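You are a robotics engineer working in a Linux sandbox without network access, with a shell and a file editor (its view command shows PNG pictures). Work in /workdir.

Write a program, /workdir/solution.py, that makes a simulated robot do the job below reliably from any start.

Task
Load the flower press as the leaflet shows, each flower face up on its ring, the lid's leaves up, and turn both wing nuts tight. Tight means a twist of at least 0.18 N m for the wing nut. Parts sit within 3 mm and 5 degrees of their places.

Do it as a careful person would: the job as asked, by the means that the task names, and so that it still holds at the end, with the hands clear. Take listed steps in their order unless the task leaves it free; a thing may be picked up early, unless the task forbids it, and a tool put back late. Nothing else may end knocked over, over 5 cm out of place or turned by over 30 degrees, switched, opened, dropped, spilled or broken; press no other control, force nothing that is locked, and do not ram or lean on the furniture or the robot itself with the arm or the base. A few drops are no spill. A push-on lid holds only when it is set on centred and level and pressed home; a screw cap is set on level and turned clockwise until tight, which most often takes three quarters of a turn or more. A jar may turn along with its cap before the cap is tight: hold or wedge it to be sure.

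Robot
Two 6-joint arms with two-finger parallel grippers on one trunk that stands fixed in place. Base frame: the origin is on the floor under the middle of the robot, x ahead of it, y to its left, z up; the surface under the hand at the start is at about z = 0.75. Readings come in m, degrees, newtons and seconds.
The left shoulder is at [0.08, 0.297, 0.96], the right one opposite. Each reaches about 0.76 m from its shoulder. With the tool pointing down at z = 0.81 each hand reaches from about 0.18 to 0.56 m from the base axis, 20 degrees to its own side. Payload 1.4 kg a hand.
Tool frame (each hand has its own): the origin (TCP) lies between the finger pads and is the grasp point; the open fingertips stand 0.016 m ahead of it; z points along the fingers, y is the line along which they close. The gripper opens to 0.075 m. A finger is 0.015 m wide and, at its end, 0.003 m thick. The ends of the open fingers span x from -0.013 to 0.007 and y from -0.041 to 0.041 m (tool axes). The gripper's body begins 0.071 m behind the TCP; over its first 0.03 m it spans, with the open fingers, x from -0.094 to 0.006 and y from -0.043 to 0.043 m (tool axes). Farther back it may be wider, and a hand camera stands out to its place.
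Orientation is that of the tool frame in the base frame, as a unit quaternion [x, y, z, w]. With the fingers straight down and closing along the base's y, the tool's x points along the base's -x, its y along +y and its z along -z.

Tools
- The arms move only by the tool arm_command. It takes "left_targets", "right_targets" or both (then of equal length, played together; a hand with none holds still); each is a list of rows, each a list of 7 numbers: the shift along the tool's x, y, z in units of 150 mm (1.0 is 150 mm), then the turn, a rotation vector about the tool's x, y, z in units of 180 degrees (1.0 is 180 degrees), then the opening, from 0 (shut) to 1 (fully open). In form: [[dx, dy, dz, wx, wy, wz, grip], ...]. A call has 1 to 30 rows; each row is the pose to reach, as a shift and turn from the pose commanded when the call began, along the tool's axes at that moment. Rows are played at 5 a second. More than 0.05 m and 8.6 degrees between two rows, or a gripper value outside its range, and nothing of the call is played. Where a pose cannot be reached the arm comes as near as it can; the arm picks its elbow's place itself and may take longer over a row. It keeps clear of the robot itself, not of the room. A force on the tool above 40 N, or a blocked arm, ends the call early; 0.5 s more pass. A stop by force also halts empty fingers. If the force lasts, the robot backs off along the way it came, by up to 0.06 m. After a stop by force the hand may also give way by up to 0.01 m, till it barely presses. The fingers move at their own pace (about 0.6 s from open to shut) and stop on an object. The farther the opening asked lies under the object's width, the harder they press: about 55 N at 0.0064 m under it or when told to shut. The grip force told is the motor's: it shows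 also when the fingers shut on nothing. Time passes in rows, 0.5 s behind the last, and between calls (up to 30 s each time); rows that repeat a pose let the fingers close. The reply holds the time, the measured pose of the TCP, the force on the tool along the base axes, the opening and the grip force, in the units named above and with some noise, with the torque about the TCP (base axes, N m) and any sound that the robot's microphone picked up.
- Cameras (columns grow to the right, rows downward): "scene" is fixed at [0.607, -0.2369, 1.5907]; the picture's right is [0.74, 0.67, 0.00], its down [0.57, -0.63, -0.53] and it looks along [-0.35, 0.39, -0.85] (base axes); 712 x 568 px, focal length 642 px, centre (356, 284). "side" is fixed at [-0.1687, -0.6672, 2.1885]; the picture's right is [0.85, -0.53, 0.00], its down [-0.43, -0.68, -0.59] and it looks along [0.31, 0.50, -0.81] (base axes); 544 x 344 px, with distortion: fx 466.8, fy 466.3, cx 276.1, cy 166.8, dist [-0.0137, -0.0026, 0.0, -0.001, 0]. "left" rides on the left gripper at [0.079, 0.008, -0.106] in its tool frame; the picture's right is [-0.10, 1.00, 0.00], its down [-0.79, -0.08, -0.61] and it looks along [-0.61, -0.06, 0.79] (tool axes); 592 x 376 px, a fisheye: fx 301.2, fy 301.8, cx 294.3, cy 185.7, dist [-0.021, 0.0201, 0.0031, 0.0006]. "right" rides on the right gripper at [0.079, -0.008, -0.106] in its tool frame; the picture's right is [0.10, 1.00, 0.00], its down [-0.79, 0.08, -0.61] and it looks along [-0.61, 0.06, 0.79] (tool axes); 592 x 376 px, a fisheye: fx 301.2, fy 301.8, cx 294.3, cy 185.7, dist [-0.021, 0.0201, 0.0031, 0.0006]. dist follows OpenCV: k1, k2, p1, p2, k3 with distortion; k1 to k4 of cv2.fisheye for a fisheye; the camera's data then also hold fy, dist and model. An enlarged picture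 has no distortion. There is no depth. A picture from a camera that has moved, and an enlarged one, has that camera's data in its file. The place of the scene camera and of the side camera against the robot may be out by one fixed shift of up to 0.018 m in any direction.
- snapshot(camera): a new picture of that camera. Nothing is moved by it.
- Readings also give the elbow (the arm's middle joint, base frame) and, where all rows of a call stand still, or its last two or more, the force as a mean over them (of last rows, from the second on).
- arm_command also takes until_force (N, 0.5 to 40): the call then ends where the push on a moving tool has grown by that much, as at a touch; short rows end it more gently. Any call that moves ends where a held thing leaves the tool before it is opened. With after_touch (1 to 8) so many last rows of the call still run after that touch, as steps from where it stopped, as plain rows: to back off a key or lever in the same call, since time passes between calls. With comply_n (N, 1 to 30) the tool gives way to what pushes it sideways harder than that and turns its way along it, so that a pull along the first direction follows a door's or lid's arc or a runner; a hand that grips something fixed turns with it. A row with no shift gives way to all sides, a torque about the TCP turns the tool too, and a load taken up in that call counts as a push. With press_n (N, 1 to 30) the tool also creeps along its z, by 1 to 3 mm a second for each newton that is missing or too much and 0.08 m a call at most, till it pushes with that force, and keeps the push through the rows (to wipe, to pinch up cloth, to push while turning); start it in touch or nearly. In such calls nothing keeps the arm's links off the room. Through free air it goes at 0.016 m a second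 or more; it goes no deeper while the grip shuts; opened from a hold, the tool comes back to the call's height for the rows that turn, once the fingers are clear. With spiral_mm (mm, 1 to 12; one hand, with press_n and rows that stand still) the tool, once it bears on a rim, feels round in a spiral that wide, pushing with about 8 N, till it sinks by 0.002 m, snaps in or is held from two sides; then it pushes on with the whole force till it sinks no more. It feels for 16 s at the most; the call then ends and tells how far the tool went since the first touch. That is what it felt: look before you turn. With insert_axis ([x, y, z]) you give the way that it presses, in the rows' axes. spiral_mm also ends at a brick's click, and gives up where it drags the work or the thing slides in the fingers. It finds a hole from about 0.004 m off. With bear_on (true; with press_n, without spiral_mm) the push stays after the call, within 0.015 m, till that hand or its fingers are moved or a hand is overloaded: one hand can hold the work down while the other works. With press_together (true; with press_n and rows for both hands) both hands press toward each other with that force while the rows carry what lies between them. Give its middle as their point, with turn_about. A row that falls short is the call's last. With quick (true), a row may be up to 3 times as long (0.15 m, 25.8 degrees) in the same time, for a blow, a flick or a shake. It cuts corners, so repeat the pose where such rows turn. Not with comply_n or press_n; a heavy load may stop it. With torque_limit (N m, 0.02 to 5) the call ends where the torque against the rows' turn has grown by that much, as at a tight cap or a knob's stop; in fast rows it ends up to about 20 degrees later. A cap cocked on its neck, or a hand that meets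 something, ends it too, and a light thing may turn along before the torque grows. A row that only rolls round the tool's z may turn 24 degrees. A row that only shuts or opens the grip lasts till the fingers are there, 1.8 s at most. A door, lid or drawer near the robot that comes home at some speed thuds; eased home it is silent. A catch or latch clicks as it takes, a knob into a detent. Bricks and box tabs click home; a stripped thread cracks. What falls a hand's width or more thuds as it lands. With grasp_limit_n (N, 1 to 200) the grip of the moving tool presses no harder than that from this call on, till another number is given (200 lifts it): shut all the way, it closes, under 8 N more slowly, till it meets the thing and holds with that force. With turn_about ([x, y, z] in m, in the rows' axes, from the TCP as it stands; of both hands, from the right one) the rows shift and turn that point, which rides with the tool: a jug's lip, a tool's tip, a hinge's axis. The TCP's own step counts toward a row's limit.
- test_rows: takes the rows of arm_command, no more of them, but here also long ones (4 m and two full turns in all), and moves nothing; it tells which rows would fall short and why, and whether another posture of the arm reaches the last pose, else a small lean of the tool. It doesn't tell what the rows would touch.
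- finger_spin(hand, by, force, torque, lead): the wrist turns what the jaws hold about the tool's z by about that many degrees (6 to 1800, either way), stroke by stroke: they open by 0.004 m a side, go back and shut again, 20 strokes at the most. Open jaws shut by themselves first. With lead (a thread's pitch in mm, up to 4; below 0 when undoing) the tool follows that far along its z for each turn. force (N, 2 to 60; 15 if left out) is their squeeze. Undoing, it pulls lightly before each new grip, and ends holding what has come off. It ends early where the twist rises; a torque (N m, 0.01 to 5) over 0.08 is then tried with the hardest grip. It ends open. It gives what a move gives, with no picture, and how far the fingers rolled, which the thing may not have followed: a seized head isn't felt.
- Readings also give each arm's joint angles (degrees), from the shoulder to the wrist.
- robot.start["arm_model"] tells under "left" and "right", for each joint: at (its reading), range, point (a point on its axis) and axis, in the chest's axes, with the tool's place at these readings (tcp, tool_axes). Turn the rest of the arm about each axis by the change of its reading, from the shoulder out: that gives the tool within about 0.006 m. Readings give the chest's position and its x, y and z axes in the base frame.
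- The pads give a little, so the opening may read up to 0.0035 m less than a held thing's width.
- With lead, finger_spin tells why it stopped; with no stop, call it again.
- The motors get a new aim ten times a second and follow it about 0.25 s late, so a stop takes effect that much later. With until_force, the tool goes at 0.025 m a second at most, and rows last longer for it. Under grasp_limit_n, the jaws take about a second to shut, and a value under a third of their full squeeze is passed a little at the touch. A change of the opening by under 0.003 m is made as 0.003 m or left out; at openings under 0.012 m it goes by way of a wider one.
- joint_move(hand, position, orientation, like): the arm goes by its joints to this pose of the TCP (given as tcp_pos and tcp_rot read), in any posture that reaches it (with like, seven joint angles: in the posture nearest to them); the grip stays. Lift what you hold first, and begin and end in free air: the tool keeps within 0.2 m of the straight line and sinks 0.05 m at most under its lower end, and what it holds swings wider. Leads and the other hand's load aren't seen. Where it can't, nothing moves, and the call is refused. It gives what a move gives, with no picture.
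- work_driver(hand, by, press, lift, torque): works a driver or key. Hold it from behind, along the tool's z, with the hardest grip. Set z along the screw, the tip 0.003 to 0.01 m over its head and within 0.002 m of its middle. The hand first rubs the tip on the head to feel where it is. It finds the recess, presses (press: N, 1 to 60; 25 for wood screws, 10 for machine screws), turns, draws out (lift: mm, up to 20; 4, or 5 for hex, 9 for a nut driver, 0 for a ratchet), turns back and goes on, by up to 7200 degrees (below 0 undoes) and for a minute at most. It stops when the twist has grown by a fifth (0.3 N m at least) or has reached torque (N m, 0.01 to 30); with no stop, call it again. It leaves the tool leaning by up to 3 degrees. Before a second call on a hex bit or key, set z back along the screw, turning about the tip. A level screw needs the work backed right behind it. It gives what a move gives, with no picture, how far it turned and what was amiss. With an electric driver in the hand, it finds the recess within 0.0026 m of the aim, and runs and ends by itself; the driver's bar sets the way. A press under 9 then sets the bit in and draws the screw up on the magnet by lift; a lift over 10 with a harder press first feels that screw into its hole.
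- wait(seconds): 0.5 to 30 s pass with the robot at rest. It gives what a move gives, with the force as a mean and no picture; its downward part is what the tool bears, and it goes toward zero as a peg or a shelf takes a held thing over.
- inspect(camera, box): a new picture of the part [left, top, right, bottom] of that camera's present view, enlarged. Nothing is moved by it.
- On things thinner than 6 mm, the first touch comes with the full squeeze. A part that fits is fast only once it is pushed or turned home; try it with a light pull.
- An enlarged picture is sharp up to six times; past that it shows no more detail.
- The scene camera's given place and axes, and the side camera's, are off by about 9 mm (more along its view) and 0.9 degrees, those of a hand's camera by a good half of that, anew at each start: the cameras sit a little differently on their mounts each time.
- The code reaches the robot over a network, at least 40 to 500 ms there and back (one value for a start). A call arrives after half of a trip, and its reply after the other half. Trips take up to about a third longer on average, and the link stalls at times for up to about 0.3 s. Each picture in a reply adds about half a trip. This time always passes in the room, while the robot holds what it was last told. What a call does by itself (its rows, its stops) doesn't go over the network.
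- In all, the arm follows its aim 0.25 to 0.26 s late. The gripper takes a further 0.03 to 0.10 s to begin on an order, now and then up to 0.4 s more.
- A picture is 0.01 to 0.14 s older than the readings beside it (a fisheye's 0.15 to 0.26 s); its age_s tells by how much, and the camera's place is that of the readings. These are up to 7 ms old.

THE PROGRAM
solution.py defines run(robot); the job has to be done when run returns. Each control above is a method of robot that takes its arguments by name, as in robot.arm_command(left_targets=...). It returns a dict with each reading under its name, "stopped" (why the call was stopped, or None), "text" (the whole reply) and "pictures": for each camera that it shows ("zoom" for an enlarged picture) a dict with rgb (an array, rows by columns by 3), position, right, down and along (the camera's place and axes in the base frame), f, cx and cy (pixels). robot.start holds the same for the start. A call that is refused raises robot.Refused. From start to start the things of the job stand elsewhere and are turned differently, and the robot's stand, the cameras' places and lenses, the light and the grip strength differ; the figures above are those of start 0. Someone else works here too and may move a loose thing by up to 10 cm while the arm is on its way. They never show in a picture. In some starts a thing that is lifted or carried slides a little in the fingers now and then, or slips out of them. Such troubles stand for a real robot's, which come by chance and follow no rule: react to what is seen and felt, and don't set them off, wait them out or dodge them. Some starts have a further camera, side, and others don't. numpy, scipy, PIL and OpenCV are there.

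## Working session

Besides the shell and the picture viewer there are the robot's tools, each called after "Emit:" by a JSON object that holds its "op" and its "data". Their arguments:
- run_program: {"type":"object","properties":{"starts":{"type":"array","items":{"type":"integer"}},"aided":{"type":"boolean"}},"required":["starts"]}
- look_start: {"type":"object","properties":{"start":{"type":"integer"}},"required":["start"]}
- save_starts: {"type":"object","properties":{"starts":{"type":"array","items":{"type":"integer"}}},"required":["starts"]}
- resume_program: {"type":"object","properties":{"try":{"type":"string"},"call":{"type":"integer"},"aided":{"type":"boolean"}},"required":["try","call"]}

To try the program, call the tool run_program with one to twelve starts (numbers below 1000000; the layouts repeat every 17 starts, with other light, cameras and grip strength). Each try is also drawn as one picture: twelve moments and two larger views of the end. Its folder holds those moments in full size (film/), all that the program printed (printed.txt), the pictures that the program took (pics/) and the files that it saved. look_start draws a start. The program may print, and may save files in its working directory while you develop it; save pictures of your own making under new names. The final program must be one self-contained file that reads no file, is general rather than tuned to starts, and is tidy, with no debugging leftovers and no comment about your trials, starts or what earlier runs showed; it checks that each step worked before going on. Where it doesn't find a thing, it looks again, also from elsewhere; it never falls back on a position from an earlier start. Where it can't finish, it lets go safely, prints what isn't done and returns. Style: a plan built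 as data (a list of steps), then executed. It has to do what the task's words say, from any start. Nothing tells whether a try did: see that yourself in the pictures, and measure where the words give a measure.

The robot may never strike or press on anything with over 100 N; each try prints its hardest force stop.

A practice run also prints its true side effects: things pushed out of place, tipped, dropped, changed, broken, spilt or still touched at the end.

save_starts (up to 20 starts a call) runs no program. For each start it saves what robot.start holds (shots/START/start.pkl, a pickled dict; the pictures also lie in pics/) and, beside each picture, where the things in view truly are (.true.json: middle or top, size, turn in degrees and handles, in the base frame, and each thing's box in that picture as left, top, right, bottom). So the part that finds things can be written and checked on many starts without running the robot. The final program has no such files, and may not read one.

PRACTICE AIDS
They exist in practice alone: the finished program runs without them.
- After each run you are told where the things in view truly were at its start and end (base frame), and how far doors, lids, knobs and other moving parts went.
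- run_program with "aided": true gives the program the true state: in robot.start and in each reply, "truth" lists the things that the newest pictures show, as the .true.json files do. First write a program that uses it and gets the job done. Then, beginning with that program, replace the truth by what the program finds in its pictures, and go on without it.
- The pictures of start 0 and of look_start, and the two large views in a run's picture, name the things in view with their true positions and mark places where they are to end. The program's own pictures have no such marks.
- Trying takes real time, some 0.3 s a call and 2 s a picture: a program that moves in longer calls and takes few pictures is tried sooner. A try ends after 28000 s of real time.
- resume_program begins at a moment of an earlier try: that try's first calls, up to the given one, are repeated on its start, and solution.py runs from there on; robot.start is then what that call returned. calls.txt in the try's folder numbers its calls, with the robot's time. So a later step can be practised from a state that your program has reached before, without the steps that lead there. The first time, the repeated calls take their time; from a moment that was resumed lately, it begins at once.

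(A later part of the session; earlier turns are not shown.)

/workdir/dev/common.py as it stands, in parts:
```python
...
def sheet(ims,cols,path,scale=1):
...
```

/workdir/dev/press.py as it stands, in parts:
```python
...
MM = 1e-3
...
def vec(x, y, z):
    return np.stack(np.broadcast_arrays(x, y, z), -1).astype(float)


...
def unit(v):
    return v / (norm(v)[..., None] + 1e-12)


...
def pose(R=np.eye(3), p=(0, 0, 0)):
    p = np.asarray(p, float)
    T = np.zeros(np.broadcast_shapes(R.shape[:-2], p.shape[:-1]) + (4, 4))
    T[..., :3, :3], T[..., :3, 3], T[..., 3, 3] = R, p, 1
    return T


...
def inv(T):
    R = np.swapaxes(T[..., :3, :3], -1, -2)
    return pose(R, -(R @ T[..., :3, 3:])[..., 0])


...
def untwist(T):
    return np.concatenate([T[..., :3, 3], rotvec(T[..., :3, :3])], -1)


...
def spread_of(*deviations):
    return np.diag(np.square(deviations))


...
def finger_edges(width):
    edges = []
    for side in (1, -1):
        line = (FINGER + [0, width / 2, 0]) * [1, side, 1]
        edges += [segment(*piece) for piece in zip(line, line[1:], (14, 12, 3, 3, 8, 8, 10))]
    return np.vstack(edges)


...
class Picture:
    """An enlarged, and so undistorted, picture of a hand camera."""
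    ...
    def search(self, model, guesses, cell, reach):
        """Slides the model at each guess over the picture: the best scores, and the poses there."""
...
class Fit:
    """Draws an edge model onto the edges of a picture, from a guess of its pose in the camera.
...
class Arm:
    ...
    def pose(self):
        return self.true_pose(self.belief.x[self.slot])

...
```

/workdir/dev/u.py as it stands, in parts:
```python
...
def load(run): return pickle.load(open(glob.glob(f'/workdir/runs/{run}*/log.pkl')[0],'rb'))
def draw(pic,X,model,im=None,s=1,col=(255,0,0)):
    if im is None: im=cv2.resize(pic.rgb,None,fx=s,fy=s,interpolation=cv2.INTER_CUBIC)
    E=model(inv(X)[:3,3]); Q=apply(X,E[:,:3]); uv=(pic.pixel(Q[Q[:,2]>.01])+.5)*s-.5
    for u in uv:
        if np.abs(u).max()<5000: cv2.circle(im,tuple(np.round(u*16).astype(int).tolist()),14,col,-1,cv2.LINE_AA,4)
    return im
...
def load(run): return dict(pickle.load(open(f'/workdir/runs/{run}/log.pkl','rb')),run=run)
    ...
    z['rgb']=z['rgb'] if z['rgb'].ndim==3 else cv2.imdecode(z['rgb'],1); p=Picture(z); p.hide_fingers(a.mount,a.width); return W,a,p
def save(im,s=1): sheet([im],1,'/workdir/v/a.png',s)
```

Emit:
{"op": "run_program", "data": {"starts": [102,103,104,105,106,107,108,109,110,111,113,117], "aided": false}}

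```text
start 102: the program ran to its end; ended at 1120 s after 469 calls; force stops 0; side effects: none; picture: runs/041_start102/film.png
truly, at the start (base frame, m): press base middle [0.292, 0.161, 0.784], turned 164.0 degrees; white blotting pad middle [0.286, 0.373, 0.777], turned -91.0 degrees; green blotting pad middle [0.381, 0.372, 0.777], turned -91.0 degrees; press lid middle [0.476, 0.37, 0.781], turned -91.0 degrees; pink cosmos middle [0.463, -0.135, 0.781], turned -91.0 degrees; yellow daisy middle [0.313, -0.132, 0.781], turned -91.0 degrees; purple aster middle [0.388, -0.134, 0.781], turned -91.0 degrees; wing nut middle [0.466, 0.047, 0.764], turned 68.0 degrees; wing nut middle [0.496, 0.192, 0.764], turned -67.0 degrees; slatted rest middle [0.381, 0.372, 0.767], turned -91.0 degrees; drying stand middle [0.388, -0.134, 0.769], turned -91.0 degrees; blue project board middle [0.372, 0.137, 0.754], turned -91.0 degrees; statice sprig middle [0.491, 0.599, 0.793], turned 180.0 degrees; seed head middle [0.507, 0.596, 0.794], turned 180.0 degrees; small cotton boll middle [0.487, 0.609, 0.788], turned 180.0 degrees; straw flower middle [0.521, 0.604, 0.799], turned 180.0 degrees
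truly, at the end (base frame, m): press base middle [0.28, 0.027, 0.784], turned 100.0 degrees; white blotting pad middle [0.281, 0.027, 0.777], turned -80.0 degrees; green blotting pad middle [0.281, 0.027, 0.786], turned -80.0 degrees; press lid middle [0.28, 0.027, 0.795], turned -80.0 degrees; pink cosmos middle [0.289, -0.016, 0.782], turned -81.0 degrees; yellow daisy middle [0.28, 0.027, 0.782], turned -80.0 degrees; purple aster middle [0.274, 0.07, 0.782], turned -82.0 degrees; wing nut middle [0.457, -0.002, 0.769], turned 37.0 degrees; wing nut middle [0.448, 0.156, 0.769], turned -36.0 degrees; slatted rest middle [0.381, 0.372, 0.767], turned -91.0 degrees; statice sprig middle [0.491, 0.599, 0.793], turned 180.0 degrees; blue project board middle [0.372, 0.137, 0.754], turned -91.0 degrees; drying stand middle [0.388, -0.134, 0.769], turned -91.0 degrees; small cotton boll middle [0.487, 0.609, 0.788], turned 180.0 degrees; seed head middle [0.507, 0.596, 0.794], turned 180.0 degrees; straw flower middle [0.521, 0.604, 0.799], turned 180.0 degrees
Done: find all the parts.
Trouble (set the press within reach of both hands): the base has slipped out of the fingers.
Done: set the press within reach of both hands.
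Done: find the front of the press.
Done: put on the white pad, rings up.
Done: lay the pink flower on its ring.
Done: lay the yellow flower on its ring.
Done: lay the purple flower on its ring.
Done: check all three flowers.
Done: put on the green pad.
Done: put on the lid, leaves up.
Done: stand the left wing nut up.
Done: stand the right wing nut up.
Trouble (screw on the left wing nut): the left hand has no room to turn over its stud.
Trouble (screw on the left wing nut): the left hand has no room to turn over its stud.
Trouble (screw on the left wing nut): the left hand has no room to turn over its stud.
Trouble (screw on the left wing nut): the left hand has no room to turn over its stud.
Trouble (screw on the left wing nut): the left hand has no room to turn over its stud.
Trouble (screw on the left wing nut): the left hand has no room to turn over its stud.
Trouble (screw on the left wing nut): the left hand has no room to turn over its stud.
Trouble (screw on the left wing nut): the left hand has no room to turn over its stud.
Trouble (screw on the left wing nut): the left hand has no room to turn over its stud.
Trouble (screw on the left wing nut): the left hand has no room to turn over its stud.
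Trouble (screw on the left wing nut): the left hand has no room to turn over its stud.
Trouble (screw on the left wing nut): the left hand has no room to turn over its stud.
Done: let go safely.
Done: take the hands clear.
Not done: screw on the left wing nut; screw on the right wing nut; turn both wing nuts tight; take the hands clear.

start 103: the program ran to its end; ended at 1011 s after 475 calls; force stops 0; side effects: none; picture: runs/041_start103/film.png
truly, at the start (base frame, m): press base middle [0.45, -0.007, 0.784], turned -128.0 degrees; white blotting pad middle [0.391, 0.196, 0.777], turned -90.0 degrees; green blotting pad middle [0.486, 0.196, 0.777], turned -90.0 degrees; press lid middle [0.581, 0.195, 0.781], turned -90.0 degrees; pink cosmos middle [0.572, -0.31, 0.781], turned -90.0 degrees; yellow daisy middle [0.422, -0.309, 0.781], turned -90.0 degrees; purple aster middle [0.497, -0.309, 0.781], turned -90.0 degrees; wing nut middle [0.601, 0.022, 0.764], turned -103.0 degrees; wing nut middle [0.48, -0.185, 0.764], turned 135.0 degrees; statice sprig middle [0.591, 0.449, 0.793], turned 180.0 degrees; small cotton boll middle [0.587, 0.459, 0.788], turned 180.0 degrees; bunny tail middle [0.604, 0.473, 0.799], turned 180.0 degrees; seed head middle [0.606, 0.446, 0.794], turned 180.0 degrees; cotton boll middle [0.598, 0.487, 0.791], turned 180.0 degrees; slatted rest middle [0.486, 0.196, 0.767], turned -90.0 degrees; straw flower middle [0.62, 0.454, 0.799], turned 180.0 degrees
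truly, at the end (base frame, m): press base middle [0.356, -0.033, 0.784], turned -92.0 degrees; white blotting pad middle [0.356, -0.033, 0.777], turned -91.0 degrees; green blotting pad middle [0.356, -0.033, 0.786], turned -91.0 degrees; press lid middle [0.356, -0.033, 0.795], turned -92.0 degrees; pink cosmos middle [0.357, 0.011, 0.782], turned -89.0 degrees; yellow daisy middle [0.355, -0.033, 0.782], turned -92.0 degrees; purple aster middle [0.355, -0.076, 0.782], turned -92.0 degrees; wing nut middle [0.358, 0.046, 0.811], turned -27.0 degrees; wing nut middle [0.354, -0.112, 0.81], turned 15.0 degrees; drying stand middle [0.497, -0.31, 0.769], turned -90.0 degrees; slatted rest middle [0.486, 0.196, 0.767], turned -90.0 degrees; statice sprig middle [0.591, 0.449, 0.793], turned 180.0 degrees; small cotton boll middle [0.587, 0.459, 0.788], turned 180.0 degrees; seed head middle [0.606, 0.446, 0.794], turned 180.0 degrees; bunny tail middle [0.604, 0.473, 0.799], turned 180.0 degrees; cotton boll middle [0.598, 0.487, 0.791], turned 180.0 degrees
Done: find all the parts.
Done: set the press within reach of both hands.
Done: find the front of the press.
Done: put on the white pad, rings up.
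Done: lay the pink flower on its ring.
Done: lay the yellow flower on its ring.
Done: lay the purple flower on its ring.
Done: check all three flowers.
Done: put on the green pad.
Trouble (put on the lid, leaves up): the lid is not where it was.
Done: put on the lid, leaves up.
Done: stand the left wing nut up.
Done: stand the right wing nut up.
Done: screw on the left wing nut.
Done: screw on the right wing nut.
Done: turn both wing nuts tight.
Done: take the hands clear.

start 104: the program ran to its end; ended at 1036 s after 480 calls; force stops 0; side effects: none; picture: runs/041_start104/film.png
truly, at the start (base frame, m): press base middle [0.508, 0.015, 0.784], turned -180.0 degrees; white blotting pad middle [0.318, 0.328, 0.777], turned -89.0 degrees; green blotting pad middle [0.413, 0.33, 0.777], turned -89.0 degrees; press lid middle [0.508, 0.332, 0.781], turned -89.0 degrees; pink cosmos middle [0.513, -0.173, 0.781], turned -89.0 degrees; yellow daisy middle [0.363, -0.176, 0.781], turned -89.0 degrees; purple aster middle [0.438, -0.175, 0.781], turned -89.0 degrees; wing nut middle [0.596, 0.199, 0.755], turned 88.0 degrees; wing nut middle [0.432, 0.104, 0.764], turned 165.0 degrees; drying stand middle [0.438, -0.175, 0.769], turned -89.0 degrees; blue project board middle [0.412, 0.095, 0.754], turned -89.0 degrees; slatted rest middle [0.413, 0.33, 0.767], turned -89.0 degrees; flower press leaflet middle [0.715, 0.05, 0.883], turned -90.0 degrees
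truly, at the end (base frame, m): press base middle [0.312, 0.003, 0.784], turned 89.0 degrees; white blotting pad middle [0.311, 0.002, 0.777], turned -91.0 degrees; green blotting pad middle [0.312, 0.002, 0.786], turned -91.0 degrees; press lid middle [0.312, 0.003, 0.795], turned -91.0 degrees; pink cosmos middle [0.31, -0.042, 0.782], turned -91.0 degrees; yellow daisy middle [0.312, 0.002, 0.782], turned -91.0 degrees; purple aster middle [0.313, 0.046, 0.782], turned -90.0 degrees; wing nut middle [0.313, 0.082, 0.81], turned 158.0 degrees; wing nut middle [0.311, -0.076, 0.811], turned -57.0 degrees; slatted rest middle [0.413, 0.33, 0.767], turned -89.0 degrees; drying stand middle [0.438, -0.175, 0.769], turned -89.0 degrees; statice sprig middle [0.541, 0.549, 0.793], turned 180.0 degrees; small cotton boll middle [0.537, 0.559, 0.788], turned 180.0 degrees; seed head middle [0.556, 0.546, 0.794], turned 180.0 degrees; bunny tail middle [0.554, 0.573, 0.799], turned 180.0 degrees; straw flower middle [0.57, 0.554, 0.799], turned 180.0 degrees
Done: find all the parts.
Done: set the press within reach of both hands.
Done: find the front of the press.
Done: put on the white pad, rings up.
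Done: lay the pink flower on its ring.
Done: lay the yellow flower on its ring.
Done: lay the purple flower on its ring.
Done: check all three flowers.
Done: put on the green pad.
Trouble (put on the lid, leaves up): the lid has slipped out of the fingers.
Done: put on the lid, leaves up.
Done: stand the left wing nut up.
Done: stand the right wing nut up.
Done: screw on the left wing nut.
Done: screw on the right wing nut.
Done: turn both wing nuts tight.
Done: take the hands clear.

start 105: the program ran to its end; ended at 1008 s after 455 calls; force stops 0; side effects: none; picture: runs/041_start105/film.png
truly, at the start (base frame, m): press base middle [0.291, -0.123, 0.784], turned 175.0 degrees; white blotting pad middle [0.245, 0.182, 0.777], turned -85.0 degrees; green blotting pad middle [0.339, 0.19, 0.777], turned -85.0 degrees; press lid middle [0.434, 0.197, 0.781], turned -85.0 degrees; pink cosmos middle [0.47, -0.306, 0.781], turned -85.0 degrees; yellow daisy middle [0.321, -0.319, 0.781], turned -85.0 degrees; purple aster middle [0.396, -0.313, 0.781], turned -85.0 degrees; wing nut middle [0.451, -0.017, 0.764], turned 165.0 degrees; wing nut middle [0.449, -0.244, 0.764], turned -9.0 degrees; blue project board middle [0.354, -0.045, 0.754], turned -85.0 degrees; drying stand middle [0.396, -0.313, 0.769], turned -85.0 degrees; slatted rest middle [0.339, 0.19, 0.767], turned -85.0 degrees; flower press leaflet middle [0.665, -0.05, 0.883], turned -90.0 degrees
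truly, at the end (base frame, m): press base middle [0.327, -0.039, 0.784], turned -92.0 degrees; white blotting pad middle [0.327, -0.04, 0.777], turned -91.0 degrees; green blotting pad middle [0.327, -0.04, 0.786], turned -91.0 degrees; press lid middle [0.327, -0.04, 0.795], turned -92.0 degrees; pink cosmos middle [0.328, 0.004, 0.782], turned -92.0 degrees; yellow daisy middle [0.326, -0.04, 0.782], turned -91.0 degrees; purple aster middle [0.326, -0.083, 0.782], turned -91.0 degrees; wing nut middle [0.329, 0.04, 0.811], turned -93.0 degrees; wing nut middle [0.325, -0.118, 0.81], turned -17.0 degrees; drying stand middle [0.396, -0.313, 0.769], turned -85.0 degrees; statice sprig middle [0.491, 0.449, 0.793], turned 180.0 degrees; small cotton boll middle [0.487, 0.459, 0.788], turned 180.0 degrees; slatted rest middle [0.339, 0.19, 0.767], turned -85.0 degrees; seed head middle [0.506, 0.446, 0.794], turned 180.0 degrees; bunny tail middle [0.504, 0.473, 0.799], turned 180.0 degrees; cotton boll middle [0.498, 0.487, 0.791], turned 180.0 degrees
Done: find all the parts.
Done: set the press within reach of both hands.
Done: find the front of the press.
Done: put on the white pad, rings up.
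Done: lay the pink flower on its ring.
Done: lay the yellow flower on its ring.
Done: lay the purple flower on its ring.
Done: check all three flowers.
Done: put on the green pad.
Done: put on the lid, leaves up.
Done: stand the left wing nut up.
Done: stand the right wing nut up.
Trouble (screw on the left wing nut): the wing nut does not sit well in the fingers.
Done: screw on the left wing nut.
Done: screw on the right wing nut.
Done: turn both wing nuts tight.
Done: take the hands clear.

start 106: the program ran to its end; ended at 1110 s after 520 calls; force stops 0; side effects: none; picture: runs/041_start106/film.png
truly, at the start (base frame, m): press base middle [0.401, -0.023, 0.784], turned 37.0 degrees; white blotting pad middle [0.373, 0.29, 0.777], turned -89.0 degrees; green blotting pad middle [0.468, 0.292, 0.777], turned -89.0 degrees; press lid middle [0.562, 0.293, 0.781], turned -89.0 degrees; pink cosmos middle [0.566, -0.212, 0.781], turned -89.0 degrees; yellow daisy middle [0.416, -0.214, 0.781], turned -89.0 degrees; purple aster middle [0.491, -0.213, 0.781], turned -89.0 degrees; wing nut middle [0.333, -0.172, 0.764], turned -73.0 degrees; wing nut middle [0.542, -0.128, 0.764], turned -152.0 degrees; blue project board middle [0.466, 0.057, 0.754], turned -89.0 degrees; slatted rest middle [0.467, 0.292, 0.767], turned -89.0 degrees; drying stand middle [0.491, -0.213, 0.769], turned -89.0 degrees
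truly, at the end (base frame, m): press base middle [0.35, 0.007, 0.784], turned -91.0 degrees; white blotting pad middle [0.35, 0.007, 0.777], turned -91.0 degrees; green blotting pad middle [0.35, 0.007, 0.786], turned -91.0 degrees; press lid middle [0.35, 0.007, 0.795], turned -91.0 degrees; pink cosmos middle [0.351, 0.051, 0.782], turned -89.0 degrees; yellow daisy middle [0.351, 0.006, 0.782], turned -91.0 degrees; purple aster middle [0.349, -0.037, 0.782], turned -90.0 degrees; wing nut middle [0.349, -0.072, 0.81], turned 154.0 degrees; wing nut middle [0.352, 0.085, 0.811], turned 162.0 degrees; slatted rest middle [0.467, 0.292, 0.767], turned -89.0 degrees; drying stand middle [0.491, -0.213, 0.769], turned -89.0 degrees; statice sprig middle [0.591, 0.499, 0.793], turned 180.0 degrees; small cotton boll middle [0.587, 0.509, 0.788], turned 180.0 degrees; seed head middle [0.606, 0.496, 0.794], turned 180.0 degrees; bunny tail middle [0.604, 0.523, 0.799], turned 180.0 degrees; cotton boll middle [0.598, 0.537, 0.791], turned 180.0 degrees
Done: find all the parts.
Done: set the press within reach of both hands.
Done: find the front of the press.
Done: put on the white pad, rings up.
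Done: lay the pink flower on its ring.
Done: lay the yellow flower on its ring.
Done: lay the purple flower on its ring.
Done: check all three flowers.
Done: put on the green pad.
Done: put on the lid, leaves up.
Done: stand the left wing nut up.
Done: stand the right wing nut up.
Trouble (screw on the left wing nut): the wing nut is not where it was.
Done: screw on the left wing nut.
Done: screw on the right wing nut.
Done: turn both wing nuts tight.
Done: take the hands clear.

start 107: the program ran to its end; ended at 1319 s after 523 calls; force stops 0; side effects: none; picture: runs/041_start107/film.png
truly, at the start (base frame, m): press base middle [0.547, 0.033, 0.784], turned -22.0 degrees; white blotting pad middle [0.359, 0.366, 0.777], turned -88.0 degrees; green blotting pad middle [0.454, 0.369, 0.777], turned -88.0 degrees; press lid middle [0.549, 0.372, 0.781], turned -88.0 degrees; pink cosmos middle [0.559, -0.133, 0.781], turned -88.0 degrees; yellow daisy middle [0.409, -0.137, 0.781], turned -88.0 degrees; purple aster middle [0.484, -0.135, 0.781], turned -88.0 degrees; wing nut middle [0.479, 0.231, 0.764], turned 78.0 degrees; wing nut middle [0.332, 0.161, 0.764], turned 60.0 degrees; blue project board middle [0.456, 0.134, 0.754], turned -88.0 degrees; drying stand middle [0.484, -0.135, 0.769], turned -88.0 degrees; slatted rest middle [0.454, 0.369, 0.767], turned -88.0 degrees
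truly, at the end (base frame, m): press base middle [0.342, 0.011, 0.784], turned -102.0 degrees; white blotting pad middle [0.342, 0.011, 0.777], turned -102.0 degrees; green blotting pad middle [0.342, 0.01, 0.786], turned -102.0 degrees; press lid middle [0.342, 0.01, 0.795], turned -102.0 degrees; pink cosmos middle [0.351, 0.054, 0.782], turned -100.0 degrees; yellow daisy middle [0.343, 0.012, 0.782], turned -102.0 degrees; purple aster middle [0.334, -0.031, 0.782], turned -104.0 degrees; wing nut middle [0.358, 0.088, 0.811], turned 86.0 degrees; wing nut middle [0.325, -0.066, 0.81], turned -142.0 degrees; slatted rest middle [0.454, 0.369, 0.767], turned -88.0 degrees; blue project board middle [0.456, 0.134, 0.754], turned -88.0 degrees; statice sprig middle [0.591, 0.549, 0.793], turned 180.0 degrees; drying stand middle [0.483, -0.135, 0.769], turned -88.0 degrees; small cotton boll middle [0.587, 0.559, 0.788], turned 180.0 degrees; seed head middle [0.606, 0.546, 0.794], turned 180.0 degrees; flat-back gem middle [0.589, 0.533, 0.752], turned 180.0 degrees
Done: find all the parts.
Done: set the press within reach of both hands.
Done: find the front of the press.
Done: put on the white pad, rings up.
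Done: lay the pink flower on its ring.
Done: lay the yellow flower on its ring.
Done: lay the purple flower on its ring.
Done: check all three flowers.
Done: put on the green pad.
Done: put on the lid, leaves up.
Done: stand the left wing nut up.
Trouble (stand the right wing nut up): the fingers do not get down round the wing nut.
Done: stand the right wing nut up.
Done: screw on the left wing nut.
Done: screw on the right wing nut.
Done: turn both wing nuts tight.
Done: take the hands clear.

start 108: the program ran to its end; ended at 1210 s after 517 calls; force stops 0; side effects: none; picture: runs/041_start108/film.png
truly, at the start (base frame, m): press base middle [0.417, -0.038, 0.784], turned 87.0 degrees; white blotting pad middle [0.277, 0.18, 0.777], turned -90.0 degrees; green blotting pad middle [0.372, 0.18, 0.777], turned -90.0 degrees; press lid middle [0.467, 0.181, 0.781], turned -90.0 degrees; pink cosmos middle [0.465, -0.324, 0.781], turned -90.0 degrees; yellow daisy middle [0.315, -0.325, 0.781], turned -90.0 degrees; purple aster middle [0.39, -0.324, 0.781], turned -90.0 degrees; wing nut middle [0.268, -0.124, 0.764], turned -51.0 degrees; wing nut middle [0.515, -0.121, 0.764], turned 127.0 degrees; drying stand middle [0.39, -0.324, 0.769], turned -90.0 degrees; blue project board middle [0.369, -0.055, 0.754], turned -90.0 degrees; slatted rest middle [0.372, 0.18, 0.767], turned -90.0 degrees; flower press leaflet middle [0.659, -0.108, 0.883], turned -90.0 degrees
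truly, at the end (base frame, m): press base middle [0.394, -0.039, 0.784], turned 87.0 degrees; white blotting pad middle [0.394, -0.039, 0.777], turned -93.0 degrees; green blotting pad middle [0.394, -0.04, 0.786], turned -93.0 degrees; press lid middle [0.394, -0.039, 0.795], turned -93.0 degrees; pink cosmos middle [0.392, -0.082, 0.782], turned -94.0 degrees; yellow daisy middle [0.394, -0.039, 0.782], turned -90.0 degrees; purple aster middle [0.397, 0.004, 0.782], turned -97.0 degrees; wing nut middle [0.39, -0.118, 0.81], turned 116.0 degrees; wing nut middle [0.398, 0.039, 0.81], turned -20.0 degrees; drying stand middle [0.39, -0.324, 0.769], turned -90.0 degrees; statice sprig middle [0.491, 0.399, 0.793], turned 180.0 degrees; small cotton boll middle [0.487, 0.409, 0.788], turned 180.0 degrees; bunny tail middle [0.504, 0.423, 0.799], turned 180.0 degrees; seed head middle [0.506, 0.396, 0.794], turned 180.0 degrees; cotton boll middle [0.498, 0.437, 0.791], turned 180.0 degrees; straw flower middle [0.52, 0.404, 0.799], turned 180.0 degrees
Done: find all the parts.
Done: set the press within reach of both hands.
Done: find the front of the press.
Done: put on the white pad, rings up.
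Done: lay the pink flower on its ring.
Done: lay the yellow flower on its ring.
Done: lay the purple flower on its ring.
Done: check all three flowers.
Done: put on the green pad.
Done: put on the lid, leaves up.
Done: stand the left wing nut up.
Done: stand the right wing nut up.
Trouble (screw on the left wing nut): the wing nut is not where it was.
Done: screw on the left wing nut.
Done: screw on the right wing nut.
Done: turn both wing nuts tight.
Done: take the hands clear.

start 109: the program ran to its end; ended at 1068 s after 500 calls; force stops 0; side effects: none; picture: runs/041_start109/film.png
truly, at the start (base frame, m): press base middle [0.51, 0.006, 0.784], turned 166.0 degrees; white blotting pad middle [0.375, 0.275, 0.777], turned -90.0 degrees; green blotting pad middle [0.47, 0.275, 0.777], turned -90.0 degrees; press lid middle [0.565, 0.275, 0.781], turned -90.0 degrees; pink cosmos middle [0.56, -0.23, 0.781], turned -90.0 degrees; yellow daisy middle [0.41, -0.23, 0.781], turned -90.0 degrees; purple aster middle [0.485, -0.23, 0.781], turned -90.0 degrees; wing nut middle [0.635, 0.135, 0.762], turned 125.0 degrees; wing nut middle [0.408, 0.149, 0.764], turned -145.0 degrees; drying stand middle [0.485, -0.23, 0.769], turned -90.0 degrees; blue project board middle [0.465, 0.04, 0.754], turned -90.0 degrees; slatted rest middle [0.47, 0.275, 0.767], turned -90.0 degrees; statice sprig middle [0.591, 0.499, 0.793], turned 180.0 degrees; small cotton boll middle [0.587, 0.509, 0.788], turned 180.0 degrees; bunny tail middle [0.604, 0.523, 0.799], turned 180.0 degrees; seed head middle [0.606, 0.496, 0.794], turned 180.0 degrees
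truly, at the end (base frame, m): press base middle [0.345, -0.001, 0.784], turned 90.0 degrees; white blotting pad middle [0.345, -0.001, 0.777], turned -90.0 degrees; green blotting pad middle [0.346, -0.002, 0.786], turned -90.0 degrees; press lid middle [0.346, -0.001, 0.795], turned -90.0 degrees; pink cosmos middle [0.345, -0.045, 0.782], turned -90.0 degrees; yellow daisy middle [0.346, -0.002, 0.782], turned -93.0 degrees; purple aster middle [0.345, 0.042, 0.782], turned -93.0 degrees; wing nut middle [0.346, -0.08, 0.81], turned -75.0 degrees; wing nut middle [0.345, 0.078, 0.811], turned 143.0 degrees; slatted rest middle [0.47, 0.275, 0.767], turned -90.0 degrees; drying stand middle [0.485, -0.23, 0.769], turned -90.0 degrees; statice sprig middle [0.591, 0.499, 0.793], turned 180.0 degrees; small cotton boll middle [0.587, 0.509, 0.788], turned 180.0 degrees; seed head middle [0.606, 0.496, 0.794], turned 180.0 degrees; bunny tail middle [0.604, 0.523, 0.799], turned 180.0 degrees; cotton boll middle [0.598, 0.537, 0.791], turned 180.0 degrees
Done: find all the parts.
Done: set the press within reach of both hands.
Done: find the front of the press.
Done: put on the white pad, rings up.
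Done: lay the pink flower on its ring.
Done: lay the yellow flower on its ring.
Done: lay the purple flower on its ring.
Done: check all three flowers.
Done: put on the green pad.
Done: put on the lid, leaves up.
Done: stand the left wing nut up.
Trouble (stand the right wing nut up): the wing nut does not sit well in the fingers.
Done: stand the right wing nut up.
Trouble (screw on the left wing nut): the wing nut is not where it was.
Done: screw on the left wing nut.
Done: screw on the right wing nut.
Done: turn both wing nuts tight.
Done: take the hands clear.

start 110: the program ran to its end; ended at 1053 s after 502 calls; force stops 0; side effects: none; picture: runs/041_start110/film.png
truly, at the start (base frame, m): press base middle [0.501, 0.034, 0.784], turned 73.0 degrees; white blotting pad middle [0.386, 0.344, 0.777], turned -91.0 degrees; green blotting pad middle [0.481, 0.342, 0.777], turned -91.0 degrees; press lid middle [0.576, 0.339, 0.781], turned -91.0 degrees; pink cosmos middle [0.558, -0.166, 0.781], turned -91.0 degrees; yellow daisy middle [0.408, -0.162, 0.781], turned -91.0 degrees; purple aster middle [0.483, -0.164, 0.781], turned -91.0 degrees; wing nut middle [0.336, -0.101, 0.764], turned 93.0 degrees; wing nut middle [0.288, 0.051, 0.758], turned -119.0 degrees; blue project board middle [0.47, 0.107, 0.754], turned -91.0 degrees; drying stand middle [0.483, -0.164, 0.769], turned -91.0 degrees; slatted rest middle [0.481, 0.342, 0.767], turned -91.0 degrees
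truly, at the end (base frame, m): press base middle [0.396, 0.041, 0.784], turned -90.0 degrees; white blotting pad middle [0.396, 0.041, 0.777], turned -90.0 degrees; green blotting pad middle [0.396, 0.041, 0.786], turned -90.0 degrees; press lid middle [0.396, 0.041, 0.795], turned -90.0 degrees; pink cosmos middle [0.396, 0.085, 0.782], turned -89.0 degrees; yellow daisy middle [0.397, 0.04, 0.782], turned -90.0 degrees; purple aster middle [0.397, -0.003, 0.782], turned -98.0 degrees; wing nut middle [0.396, -0.038, 0.81], turned -107.0 degrees; wing nut middle [0.396, 0.12, 0.811], turned -10.0 degrees; slatted rest middle [0.481, 0.342, 0.767], turned -91.0 degrees; drying stand middle [0.483, -0.164, 0.769], turned -91.0 degrees; statice sprig middle [0.591, 0.549, 0.793], turned 180.0 degrees; small cotton boll middle [0.587, 0.559, 0.788], turned 180.0 degrees; seed head middle [0.606, 0.546, 0.794], turned 180.0 degrees; blue project board middle [0.47, 0.107, 0.754], turned -91.0 degrees; bunny tail middle [0.604, 0.573, 0.799], turned -180.0 degrees
Done: find all the parts.
Done: set the press within reach of both hands.
Done: find the front of the press.
Done: put on the white pad, rings up.
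Done: lay the pink flower on its ring.
Done: lay the yellow flower on its ring.
Done: lay the purple flower on its ring.
Done: check all three flowers.
Done: put on the green pad.
Trouble (put on the lid, leaves up): the lid has slipped out of the fingers.
Done: put on the lid, leaves up.
Trouble (stand the left wing nut up): the fingers do not get down round the wing nut.
Done: stand the left wing nut up.
Done: stand the right wing nut up.
Done: screw on the left wing nut.
Done: screw on the right wing nut.
Done: turn both wing nuts tight.
Done: take the hands clear.

start 111: the program ran to its end; ended at 263 s after 148 calls; force stops 0; side effects: none; picture: runs/041_start111/film.png
truly, at the start (base frame, m): press base middle [0.479, 0.096, 0.784], turned -112.0 degrees; white blotting pad middle [0.278, 0.34, 0.777], turned -90.0 degrees; green blotting pad middle [0.373, 0.34, 0.777], turned -90.0 degrees; press lid middle [0.468, 0.34, 0.781], turned -90.0 degrees; pink cosmos middle [0.462, -0.165, 0.781], turned -90.0 degrees; yellow daisy middle [0.312, -0.165, 0.781], turned -90.0 degrees; purple aster middle [0.387, -0.165, 0.781], turned -90.0 degrees; wing nut middle [0.536, -0.067, 0.762], turned 159.0 degrees; wing nut middle [0.282, 0.202, 0.764], turned 154.0 degrees; blue project board middle [0.368, 0.105, 0.754], turned -90.0 degrees; slatted rest middle [0.373, 0.34, 0.767], turned -90.0 degrees; drying stand middle [0.387, -0.165, 0.769], turned -90.0 degrees; flower press leaflet middle [0.665, 0.05, 0.883], turned -90.0 degrees; statice sprig middle [0.491, 0.549, 0.793], turned 180.0 degrees; seed head middle [0.506, 0.546, 0.794], turned 180.0 degrees; small cotton boll middle [0.487, 0.559, 0.788], turned 180.0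 degrees
truly, at the end (base frame, m): press base middle [0.479, 0.096, 0.784], turned -112.0 degrees; white blotting pad middle [0.278, 0.34, 0.777], turned -90.0 degrees; green blotting pad middle [0.373, 0.34, 0.777], turned -90.0 degrees; press lid middle [0.468, 0.34, 0.781], turned -90.0 degrees; pink cosmos middle [0.462, -0.165, 0.781], turned -90.0 degrees; yellow daisy middle [0.312, -0.165, 0.781], turned -90.0 degrees; purple aster middle [0.387, -0.165, 0.781], turned -90.0 degrees; wing nut middle [0.536, -0.067, 0.762], turned 159.0 degrees; wing nut middle [0.282, 0.202, 0.764], turned 154.0 degrees; slatted rest middle [0.373, 0.34, 0.767], turned -90.0 degrees; statice sprig middle [0.491, 0.549, 0.793], turned 180.0 degrees; small cotton boll middle [0.487, 0.559, 0.788], turned 180.0 degrees; drying stand middle [0.387, -0.165, 0.769], turned -90.0 degrees; seed head middle [0.506, 0.546, 0.794], turned 180.0 degrees; bunny tail middle [0.504, 0.573, 0.799], turned 180.0 degrees; straw flower middle [0.52, 0.554, 0.799], turned 180.0 degrees
Trouble (find all the parts): the left hand does not find the board.
Trouble (find all the parts): the left hand does not find the board.
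Trouble (find all the parts): the left hand does not find the board.
Trouble (find all the parts): the left hand does not find the board.
Trouble (find all the parts): the left hand does not find the board.
Trouble (find all the parts): the left hand does not find the board.
Trouble (find all the parts): the left hand does not find the board.
Trouble (find all the parts): the left hand does not find the board.
Trouble (find all the parts): the left hand does not find the board.
Trouble (find all the parts): the left hand does not find the board.
Trouble (find all the parts): the left hand does not find the board.
Trouble (find all the parts): the left hand does not find the board.
Done: let go safely.
Done: take the hands clear.
Not done: find all the parts; set the press within reach of both hands; find the front of the press; put on the white pad, rings up; lay the pink flower on its ring; lay the yellow flower on its ring; lay the purple flower on its ring; check all three flowers; put on the green pad; put on the lid, leaves up; stand the left wing nut up; stand the right wing nut up; screw on the left wing nut; screw on the right wing nut; turn both wing nuts tight; take the hands clear.

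start 113: the program ran to its end; ended at 2599 s after 879 calls; force stops 0; side effects: none; picture: runs/041_start113/film.png
truly, at the start (base frame, m): press base middle [0.365, 0.085, 0.784], turned -8.0 degrees; white blotting pad middle [0.323, 0.249, 0.777], turned -88.0 degrees; green blotting pad middle [0.418, 0.252, 0.777], turned -88.0 degrees; press lid middle [0.513, 0.255, 0.781], turned -88.0 degrees; pink cosmos middle [0.523, -0.25, 0.781], turned -88.0 degrees; yellow daisy middle [0.373, -0.255, 0.781], turned -88.0 degrees; purple aster middle [0.448, -0.253, 0.781], turned -88.0 degrees; wing nut middle [0.597, 0.043, 0.759], turned 94.0 degrees; wing nut middle [0.524, -0.182, 0.764], turned 152.0 degrees; drying stand middle [0.448, -0.253, 0.769], turned -88.0 degrees; statice sprig middle [0.541, 0.499, 0.793], turned 180.0 degrees; slatted rest middle [0.418, 0.252, 0.767], turned -88.0 degrees; small cotton boll middle [0.537, 0.509, 0.788], turned 180.0 degrees; blue project board middle [0.42, 0.017, 0.754], turned -88.0 degrees; seed head middle [0.556, 0.496, 0.794], turned 180.0 degrees; bunny tail middle [0.554, 0.523, 0.799], turned 180.0 degrees
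truly, at the end (base frame, m): press base middle [0.338, 0.005, 0.784], turned -91.0 degrees; white blotting pad middle [0.337, 0.005, 0.777], turned -91.0 degrees; green blotting pad middle [0.338, 0.005, 0.786], turned -91.0 degrees; press lid middle [0.338, 0.005, 0.795], turned -91.0 degrees; pink cosmos middle [0.339, 0.049, 0.782], turned -92.0 degrees; yellow daisy middle [0.338, 0.005, 0.782], turned -95.0 degrees; purple aster middle [0.338, -0.038, 0.782], turned -92.0 degrees; wing nut middle [0.34, 0.083, 0.811], turned 141.0 degrees; wing nut middle [0.336, -0.075, 0.81], turned -32.0 degrees; slatted rest middle [0.418, 0.252, 0.767], turned -88.0 degrees; drying stand middle [0.448, -0.253, 0.769], turned -88.0 degrees; statice sprig middle [0.541, 0.499, 0.793], turned 180.0 degrees; small cotton boll middle [0.537, 0.509, 0.788], turned 180.0 degrees; seed head middle [0.556, 0.496, 0.794], turned 180.0 degrees; bunny tail middle [0.554, 0.523, 0.799], turned 180.0 degrees; straw flower middle [0.57, 0.504, 0.799], turned 180.0 degrees
Trouble (find all the parts): the wing nut is nowhere to be seen.
Trouble (find all the parts): the wing nut is nowhere to be seen.
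Trouble (find all the parts): the wing nut is nowhere to be seen.
Trouble (find all the parts): the wing nut is nowhere to be seen.
Done: find all the parts.
Done: set the press within reach of both hands.
Done: find the front of the press.
Done: put on the white pad, rings up.
Done: lay the pink flower on its ring.
Done: lay the yellow flower on its ring.
Done: lay the purple flower on its ring.
Done: check all three flowers.
Done: put on the green pad.
Done: put on the lid, leaves up.
Trouble (stand the left wing nut up): the wing nut is not where it was.
Trouble (stand the left wing nut up): the wing nut is not where it was.
Done: stand the left wing nut up.
Done: stand the right wing nut up.
Trouble (screw on the left wing nut): the wing nut is not where it was.
Done: screw on the left wing nut.
Done: screw on the right wing nut.
Done: turn both wing nuts tight.
Done: take the hands clear.

start 117: the program ran to its end; ended at 1114 s after 495 calls; force stops 0; side effects: none; picture: runs/041_start117/film.png
truly, at the start (base frame, m): press base middle [0.547, 0.121, 0.784], turned -50.0 degrees; white blotting pad middle [0.342, 0.338, 0.777], turned -86.0 degrees; green blotting pad middle [0.437, 0.345, 0.777], turned -86.0 degrees; press lid middle [0.532, 0.352, 0.781], turned -86.0 degrees; pink cosmos middle [0.565, -0.152, 0.781], turned -86.0 degrees; yellow daisy middle [0.415, -0.163, 0.781], turned -86.0 degrees; purple aster middle [0.49, -0.157, 0.781], turned -86.0 degrees; wing nut middle [0.593, -0.239, 0.759], turned 13.0 degrees; wing nut middle [0.438, 0.079, 0.764], turned 32.0 degrees; blue project board middle [0.45, 0.11, 0.754], turned -86.0 degrees; slatted rest middle [0.437, 0.345, 0.767], turned -86.0 degrees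; drying stand middle [0.49, -0.157, 0.769], turned -86.0 degrees
truly, at the end (base frame, m): press base middle [0.334, 0.002, 0.784], turned -91.0 degrees; white blotting pad middle [0.333, 0.002, 0.777], turned -91.0 degrees; green blotting pad middle [0.334, 0.003, 0.786], turned -91.0 degrees; press lid middle [0.334, 0.002, 0.795], turned -91.0 degrees; pink cosmos middle [0.336, 0.046, 0.782], turned -92.0 degrees; yellow daisy middle [0.334, 0.003, 0.782], turned -92.0 degrees; purple aster middle [0.333, -0.041, 0.782], turned -91.0 degrees; wing nut middle [0.332, -0.077, 0.81], turned -26.0 degrees; wing nut middle [0.335, 0.081, 0.811], turned 160.0 degrees; slatted rest middle [0.437, 0.345, 0.767], turned -86.0 degrees; drying stand middle [0.49, -0.157, 0.769], turned -86.0 degrees; statice sprig middle [0.591, 0.549, 0.793], turned 180.0 degrees; blue project board middle [0.45, 0.11, 0.754], turned -86.0 degrees; small cotton boll middle [0.587, 0.559, 0.788], turned 180.0 degrees; seed head middle [0.606, 0.546, 0.794], turned 180.0 degrees; bunny tail middle [0.604, 0.573, 0.799], turned 180.0 degrees
Done: find all the parts.
Done: set the press within reach of both hands.
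Done: find the front of the press.
Done: put on the white pad, rings up.
Done: lay the pink flower on its ring.
Done: lay the yellow flower on its ring.
Done: lay the purple flower on its ring.
Done: check all three flowers.
Done: put on the green pad.
Done: put on the lid, leaves up.
Done: stand the left wing nut up.
Done: stand the right wing nut up.
Done: screw on the left wing nut.
Done: screw on the right wing nut.
Done: turn both wing nuts tight.
Done: take the hands clear.
```

```bash
cd /workdir && ls runs/041_start111/pics | head -12; ls runs/041_start111/pics | wc -l; ls runs/041_start113/pics | wc -l; head -20 runs/041_start111/calls.txt | cut -c1-200; cat runs/041_start111/pics/$(ls runs/041_start111/pics | grep zoom | grep json | head -1); cat dev/t49.py; cat dev/common.py
```

```text
000_left.json
000_left.png
000_right.json
000_right.png
000_scene.json
000_scene.png
000_side.json
000_side.png
004_zoom.json
004_zoom.png
006_zoom.json
006_zoom.png
128
542
1 2.8 s arm_command
2 5.6 s arm_command
3 6.1 s inspect
4 8.9 s arm_command
5 9.4 s inspect
6 12.4 s arm_command
7 12.9 s inspect
8 17.5 s arm_command
9 18.0 s inspect
10 22.1 s arm_command
11 22.6 s inspect
12 24.4 s arm_command
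13 25.9 s arm_command
14 27.9 s arm_command
15 28.4 s inspect
16 31.0 s arm_command
17 31.5 s inspect
18 34.5 s arm_command
19 34.9 s inspect
20 38.2 s arm_command
{"position": [0.3552, 0.3148, 1.0934], "right": [0.9815, 0.1266, 0.1442], "down": [0.0562, -0.9081, 0.4149], "along": [0.1835, -0.3991, -0.8984], "f": 304.8, "cx": 294.3, "cy": 390.2, "age_s": 0.212}from u import *
import hook,sys,glob,os
rows=[]
for d in sorted(glob.glob('/workdir/runs/03[3-9]_*')+glob.glob('/workdir/runs/040_*')):
    if not os.path.exists(d+'/blob.bin'): continue
    try: L=load(os.path.basename(d))
    except Exception: continue
    for side in ('left','right'):
        ids=[i for i,it in enumerate(L['items']) if it['side']==side and it['tag']=='scan'][:2]
        res=[]
        for i in ids:
            W,a,p=at(L,i); p.hidden[:]=0; S=spread_of(*[0.005]*3,*[0.23]*3); m=lambda e:finger_edges(a.width)
            old=Fit(p,m,inv(a.told_mount),S,(30,20,12,8,5,3,2))
            t0=time.time()
            sc,po=p.search(m,inv(a.told_mount)[None],0.6*MM,0.02)
            new=Fit(p,m,po[0],S,(20,12,8,5,3,2))
            res.append((old,new,sc[0],time.time()-t0))
        o,n,sc,dt=res[0]
        print(os.path.basename(d),side[0],'old %.2f new %.2f (%.2f) second %.2f %.2f'%(o.match,n.match,sc,res[-1][0].match,res[-1][1].match),(untwist(inv(a.told_mount)@inv(n.pose))*hook.K).round(1),'diff %.1f'%(norm(gap(o.pose,n.pose)[:3])*1000),'rep %.1f'%(norm(gap(res[-1][1].pose,n.pose)[:3])*1000),flush=True)
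import pickle, json, numpy as np, cv2
from PIL import Image
def start(n): return pickle.load(open(f'/workdir/shots/{n}/start.pkl','rb'))
def truth(n):
    import glob
    T={}
    for f in sorted(glob.glob(f'/workdir/shots/{n}/pics/*.true.json')):
        for t in json.load(open(f))['things']:
            k=t['name']
            if k=='wing nut':
                T.setdefault(k,[])
                if all(t['centre']!=o['centre'] for o in T[k]): T[k].append(t)
            else: T[k]=t
    return T
def sheet(ims,cols,path,scale=1):
    h=max(i.shape[0] for i in ims); w=max(i.shape[1] for i in ims)
    rows=(len(ims)+cols-1)//cols
    S=np.zeros((rows*h,cols*w,3),np.uint8)
    for k,i in enumerate(ims):
        if i.ndim==2: i=np.dstack([i]*3)
        S[k//cols*h:k//cols*h+i.shape[0],k%cols*w:k%cols*w+i.shape[1]]=i
    if scale!=1: S=cv2.resize(S,None,fx=scale,fy=scale,interpolation=cv2.INTER_AREA if scale<1 else cv2.INTER_CUBIC)
    Image.fromarray(S).save(path)
```

```bash
cd /workdir/dev && cat > v.py <<'E'
"""pictures of a run of the final program"""
from u import *
import json,os
from PIL import Image
def pics(run): return sorted(glob.glob(f'/workdir/runs/{run}/pics/*_zoom.png'))
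def pic(f):
    d=json.load(open(f[:-4]+'.json')); d['rgb']=np.array(Image.open(f).convert('RGB')); return Picture(d),d
def told(sign):
    along = unit(vec(-0.6091, -0.0597 * sign, 0.7908)); down = unit(np.cross(along, vec(-0.0973 * sign, 0.9952, 0)))
    return pose(np.column_stack([np.cross(down, along), down, along]),[0.0796, 0.008 * sign, -0.1061])
E
cat > t53.py <<'E'
from v import *
F=pics('041_start111'); ims=[]
for f in F[:12]:
    p,d=pic(f); E=finger_edges(0.075); M=told(1)
    sc,po=p.search(lambda e:E,inv(M)[None],0.6*MM,0.02)
    fit=Fit(p,lambda e:E,po[0],spread_of(*[0.005]*3,*[0.23]*3),(20,12,8,5,3,2))
    print(os.path.basename(f),'%.2f %.2f'%(sc[0],fit.match),(untwist(inv(M)@inv(fit.pose))*np.repeat([1000,1],3)).round(1))
    ims.append(draw(p,fit.pose,lambda e:E))
sheet(ims[:6],2,'/workdir/v/a.png')
E
python t53.py
```

```text
004_zoom.png 0.51 0.68 [-4.1  3.1 -2.1  0.  -0.1  0.2]
006_zoom.png 0.47 0.70 [-4.7  2.8  1.   0.  -0.1  0.1]
009_zoom.png 0.41 1.00 [-6.7  1.8 10.1  0.1 -0.1  0. ]
012_zoom.png 0.50 0.99 [-6.9  1.7 10.1  0.1 -0.1 -0. ]
014_zoom.png 0.42 0.72 [-8.4  4.1  6.2 -0.   0.1  0. ]
020_zoom.png 0.45 1.00 [-6.4  1.8 10.1  0.1 -0.3  0.1]
022_zoom.png 0.45 0.99 [-6.5  1.8 10.1  0.  -0.2  0. ]
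025_zoom.png 0.51 1.00 [-6.4  1.7 10.2  0.1 -0.3  0.1]
027_zoom.png 0.49 1.00 [-7.1  1.7 10.1  0.   0.  -0. ]
030_zoom.png 0.42 0.76 [-7.9  3.5  7.  -0.1  0.   0.1]
035_zoom.png 0.48 1.00 [-6.4  1.8 10.   0.1 -0.3  0.1]
037_zoom.png 0.46 0.99 [-6.5  1.8 10.1  0.1 -0.2  0. ]
```

View /workdir/v/a.png

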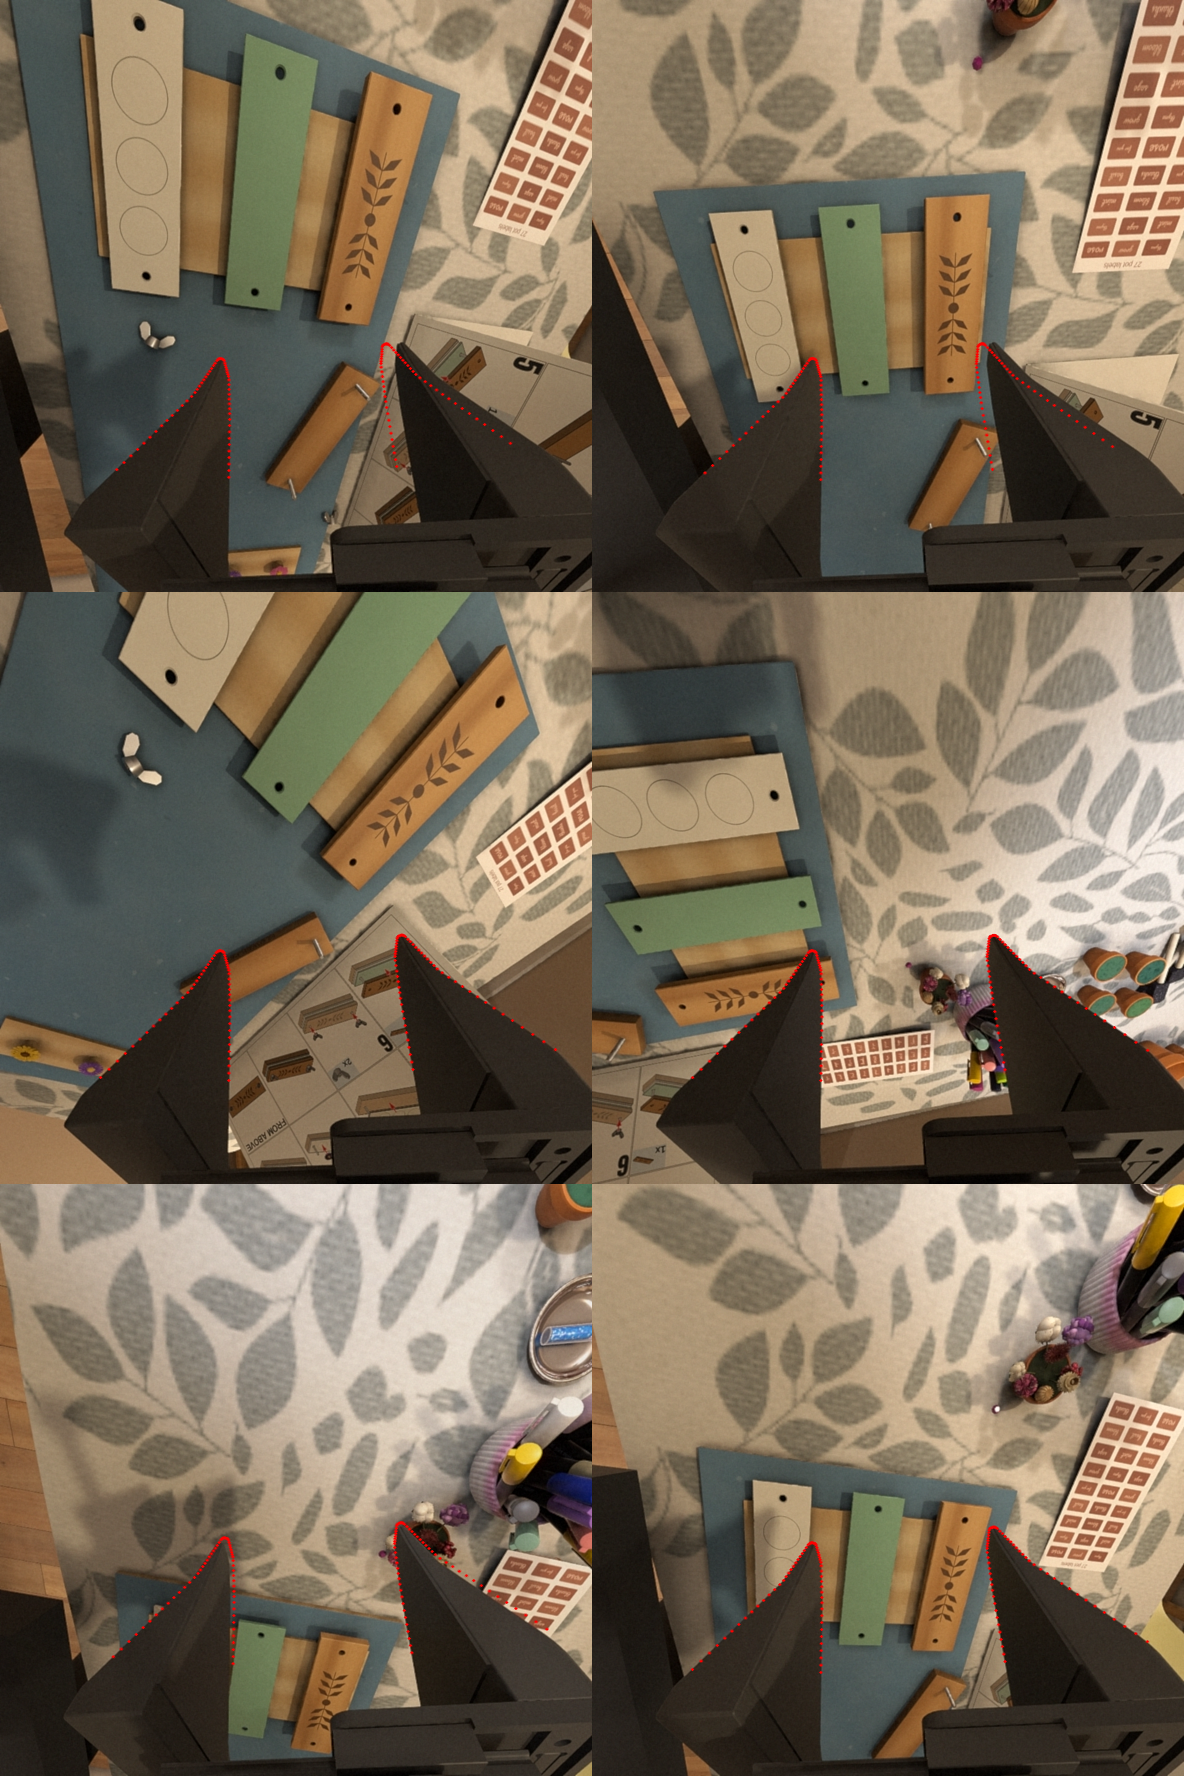

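Emit:
{"op": "save_starts", "data": {"starts": [111,113,102]}}

```text
shots/111: start.pkl, pics/000_scene.true.json, pics/000_right.true.json, pics/000_left.true.json, pics/000_side.true.json
shots/113: start.pkl, pics/000_scene.true.json, pics/000_right.true.json, pics/000_left.true.json, pics/000_side.true.json
shots/102: start.pkl, pics/000_scene.true.json, pics/000_right.true.json, pics/000_left.true.json, pics/000_side.true.json
```

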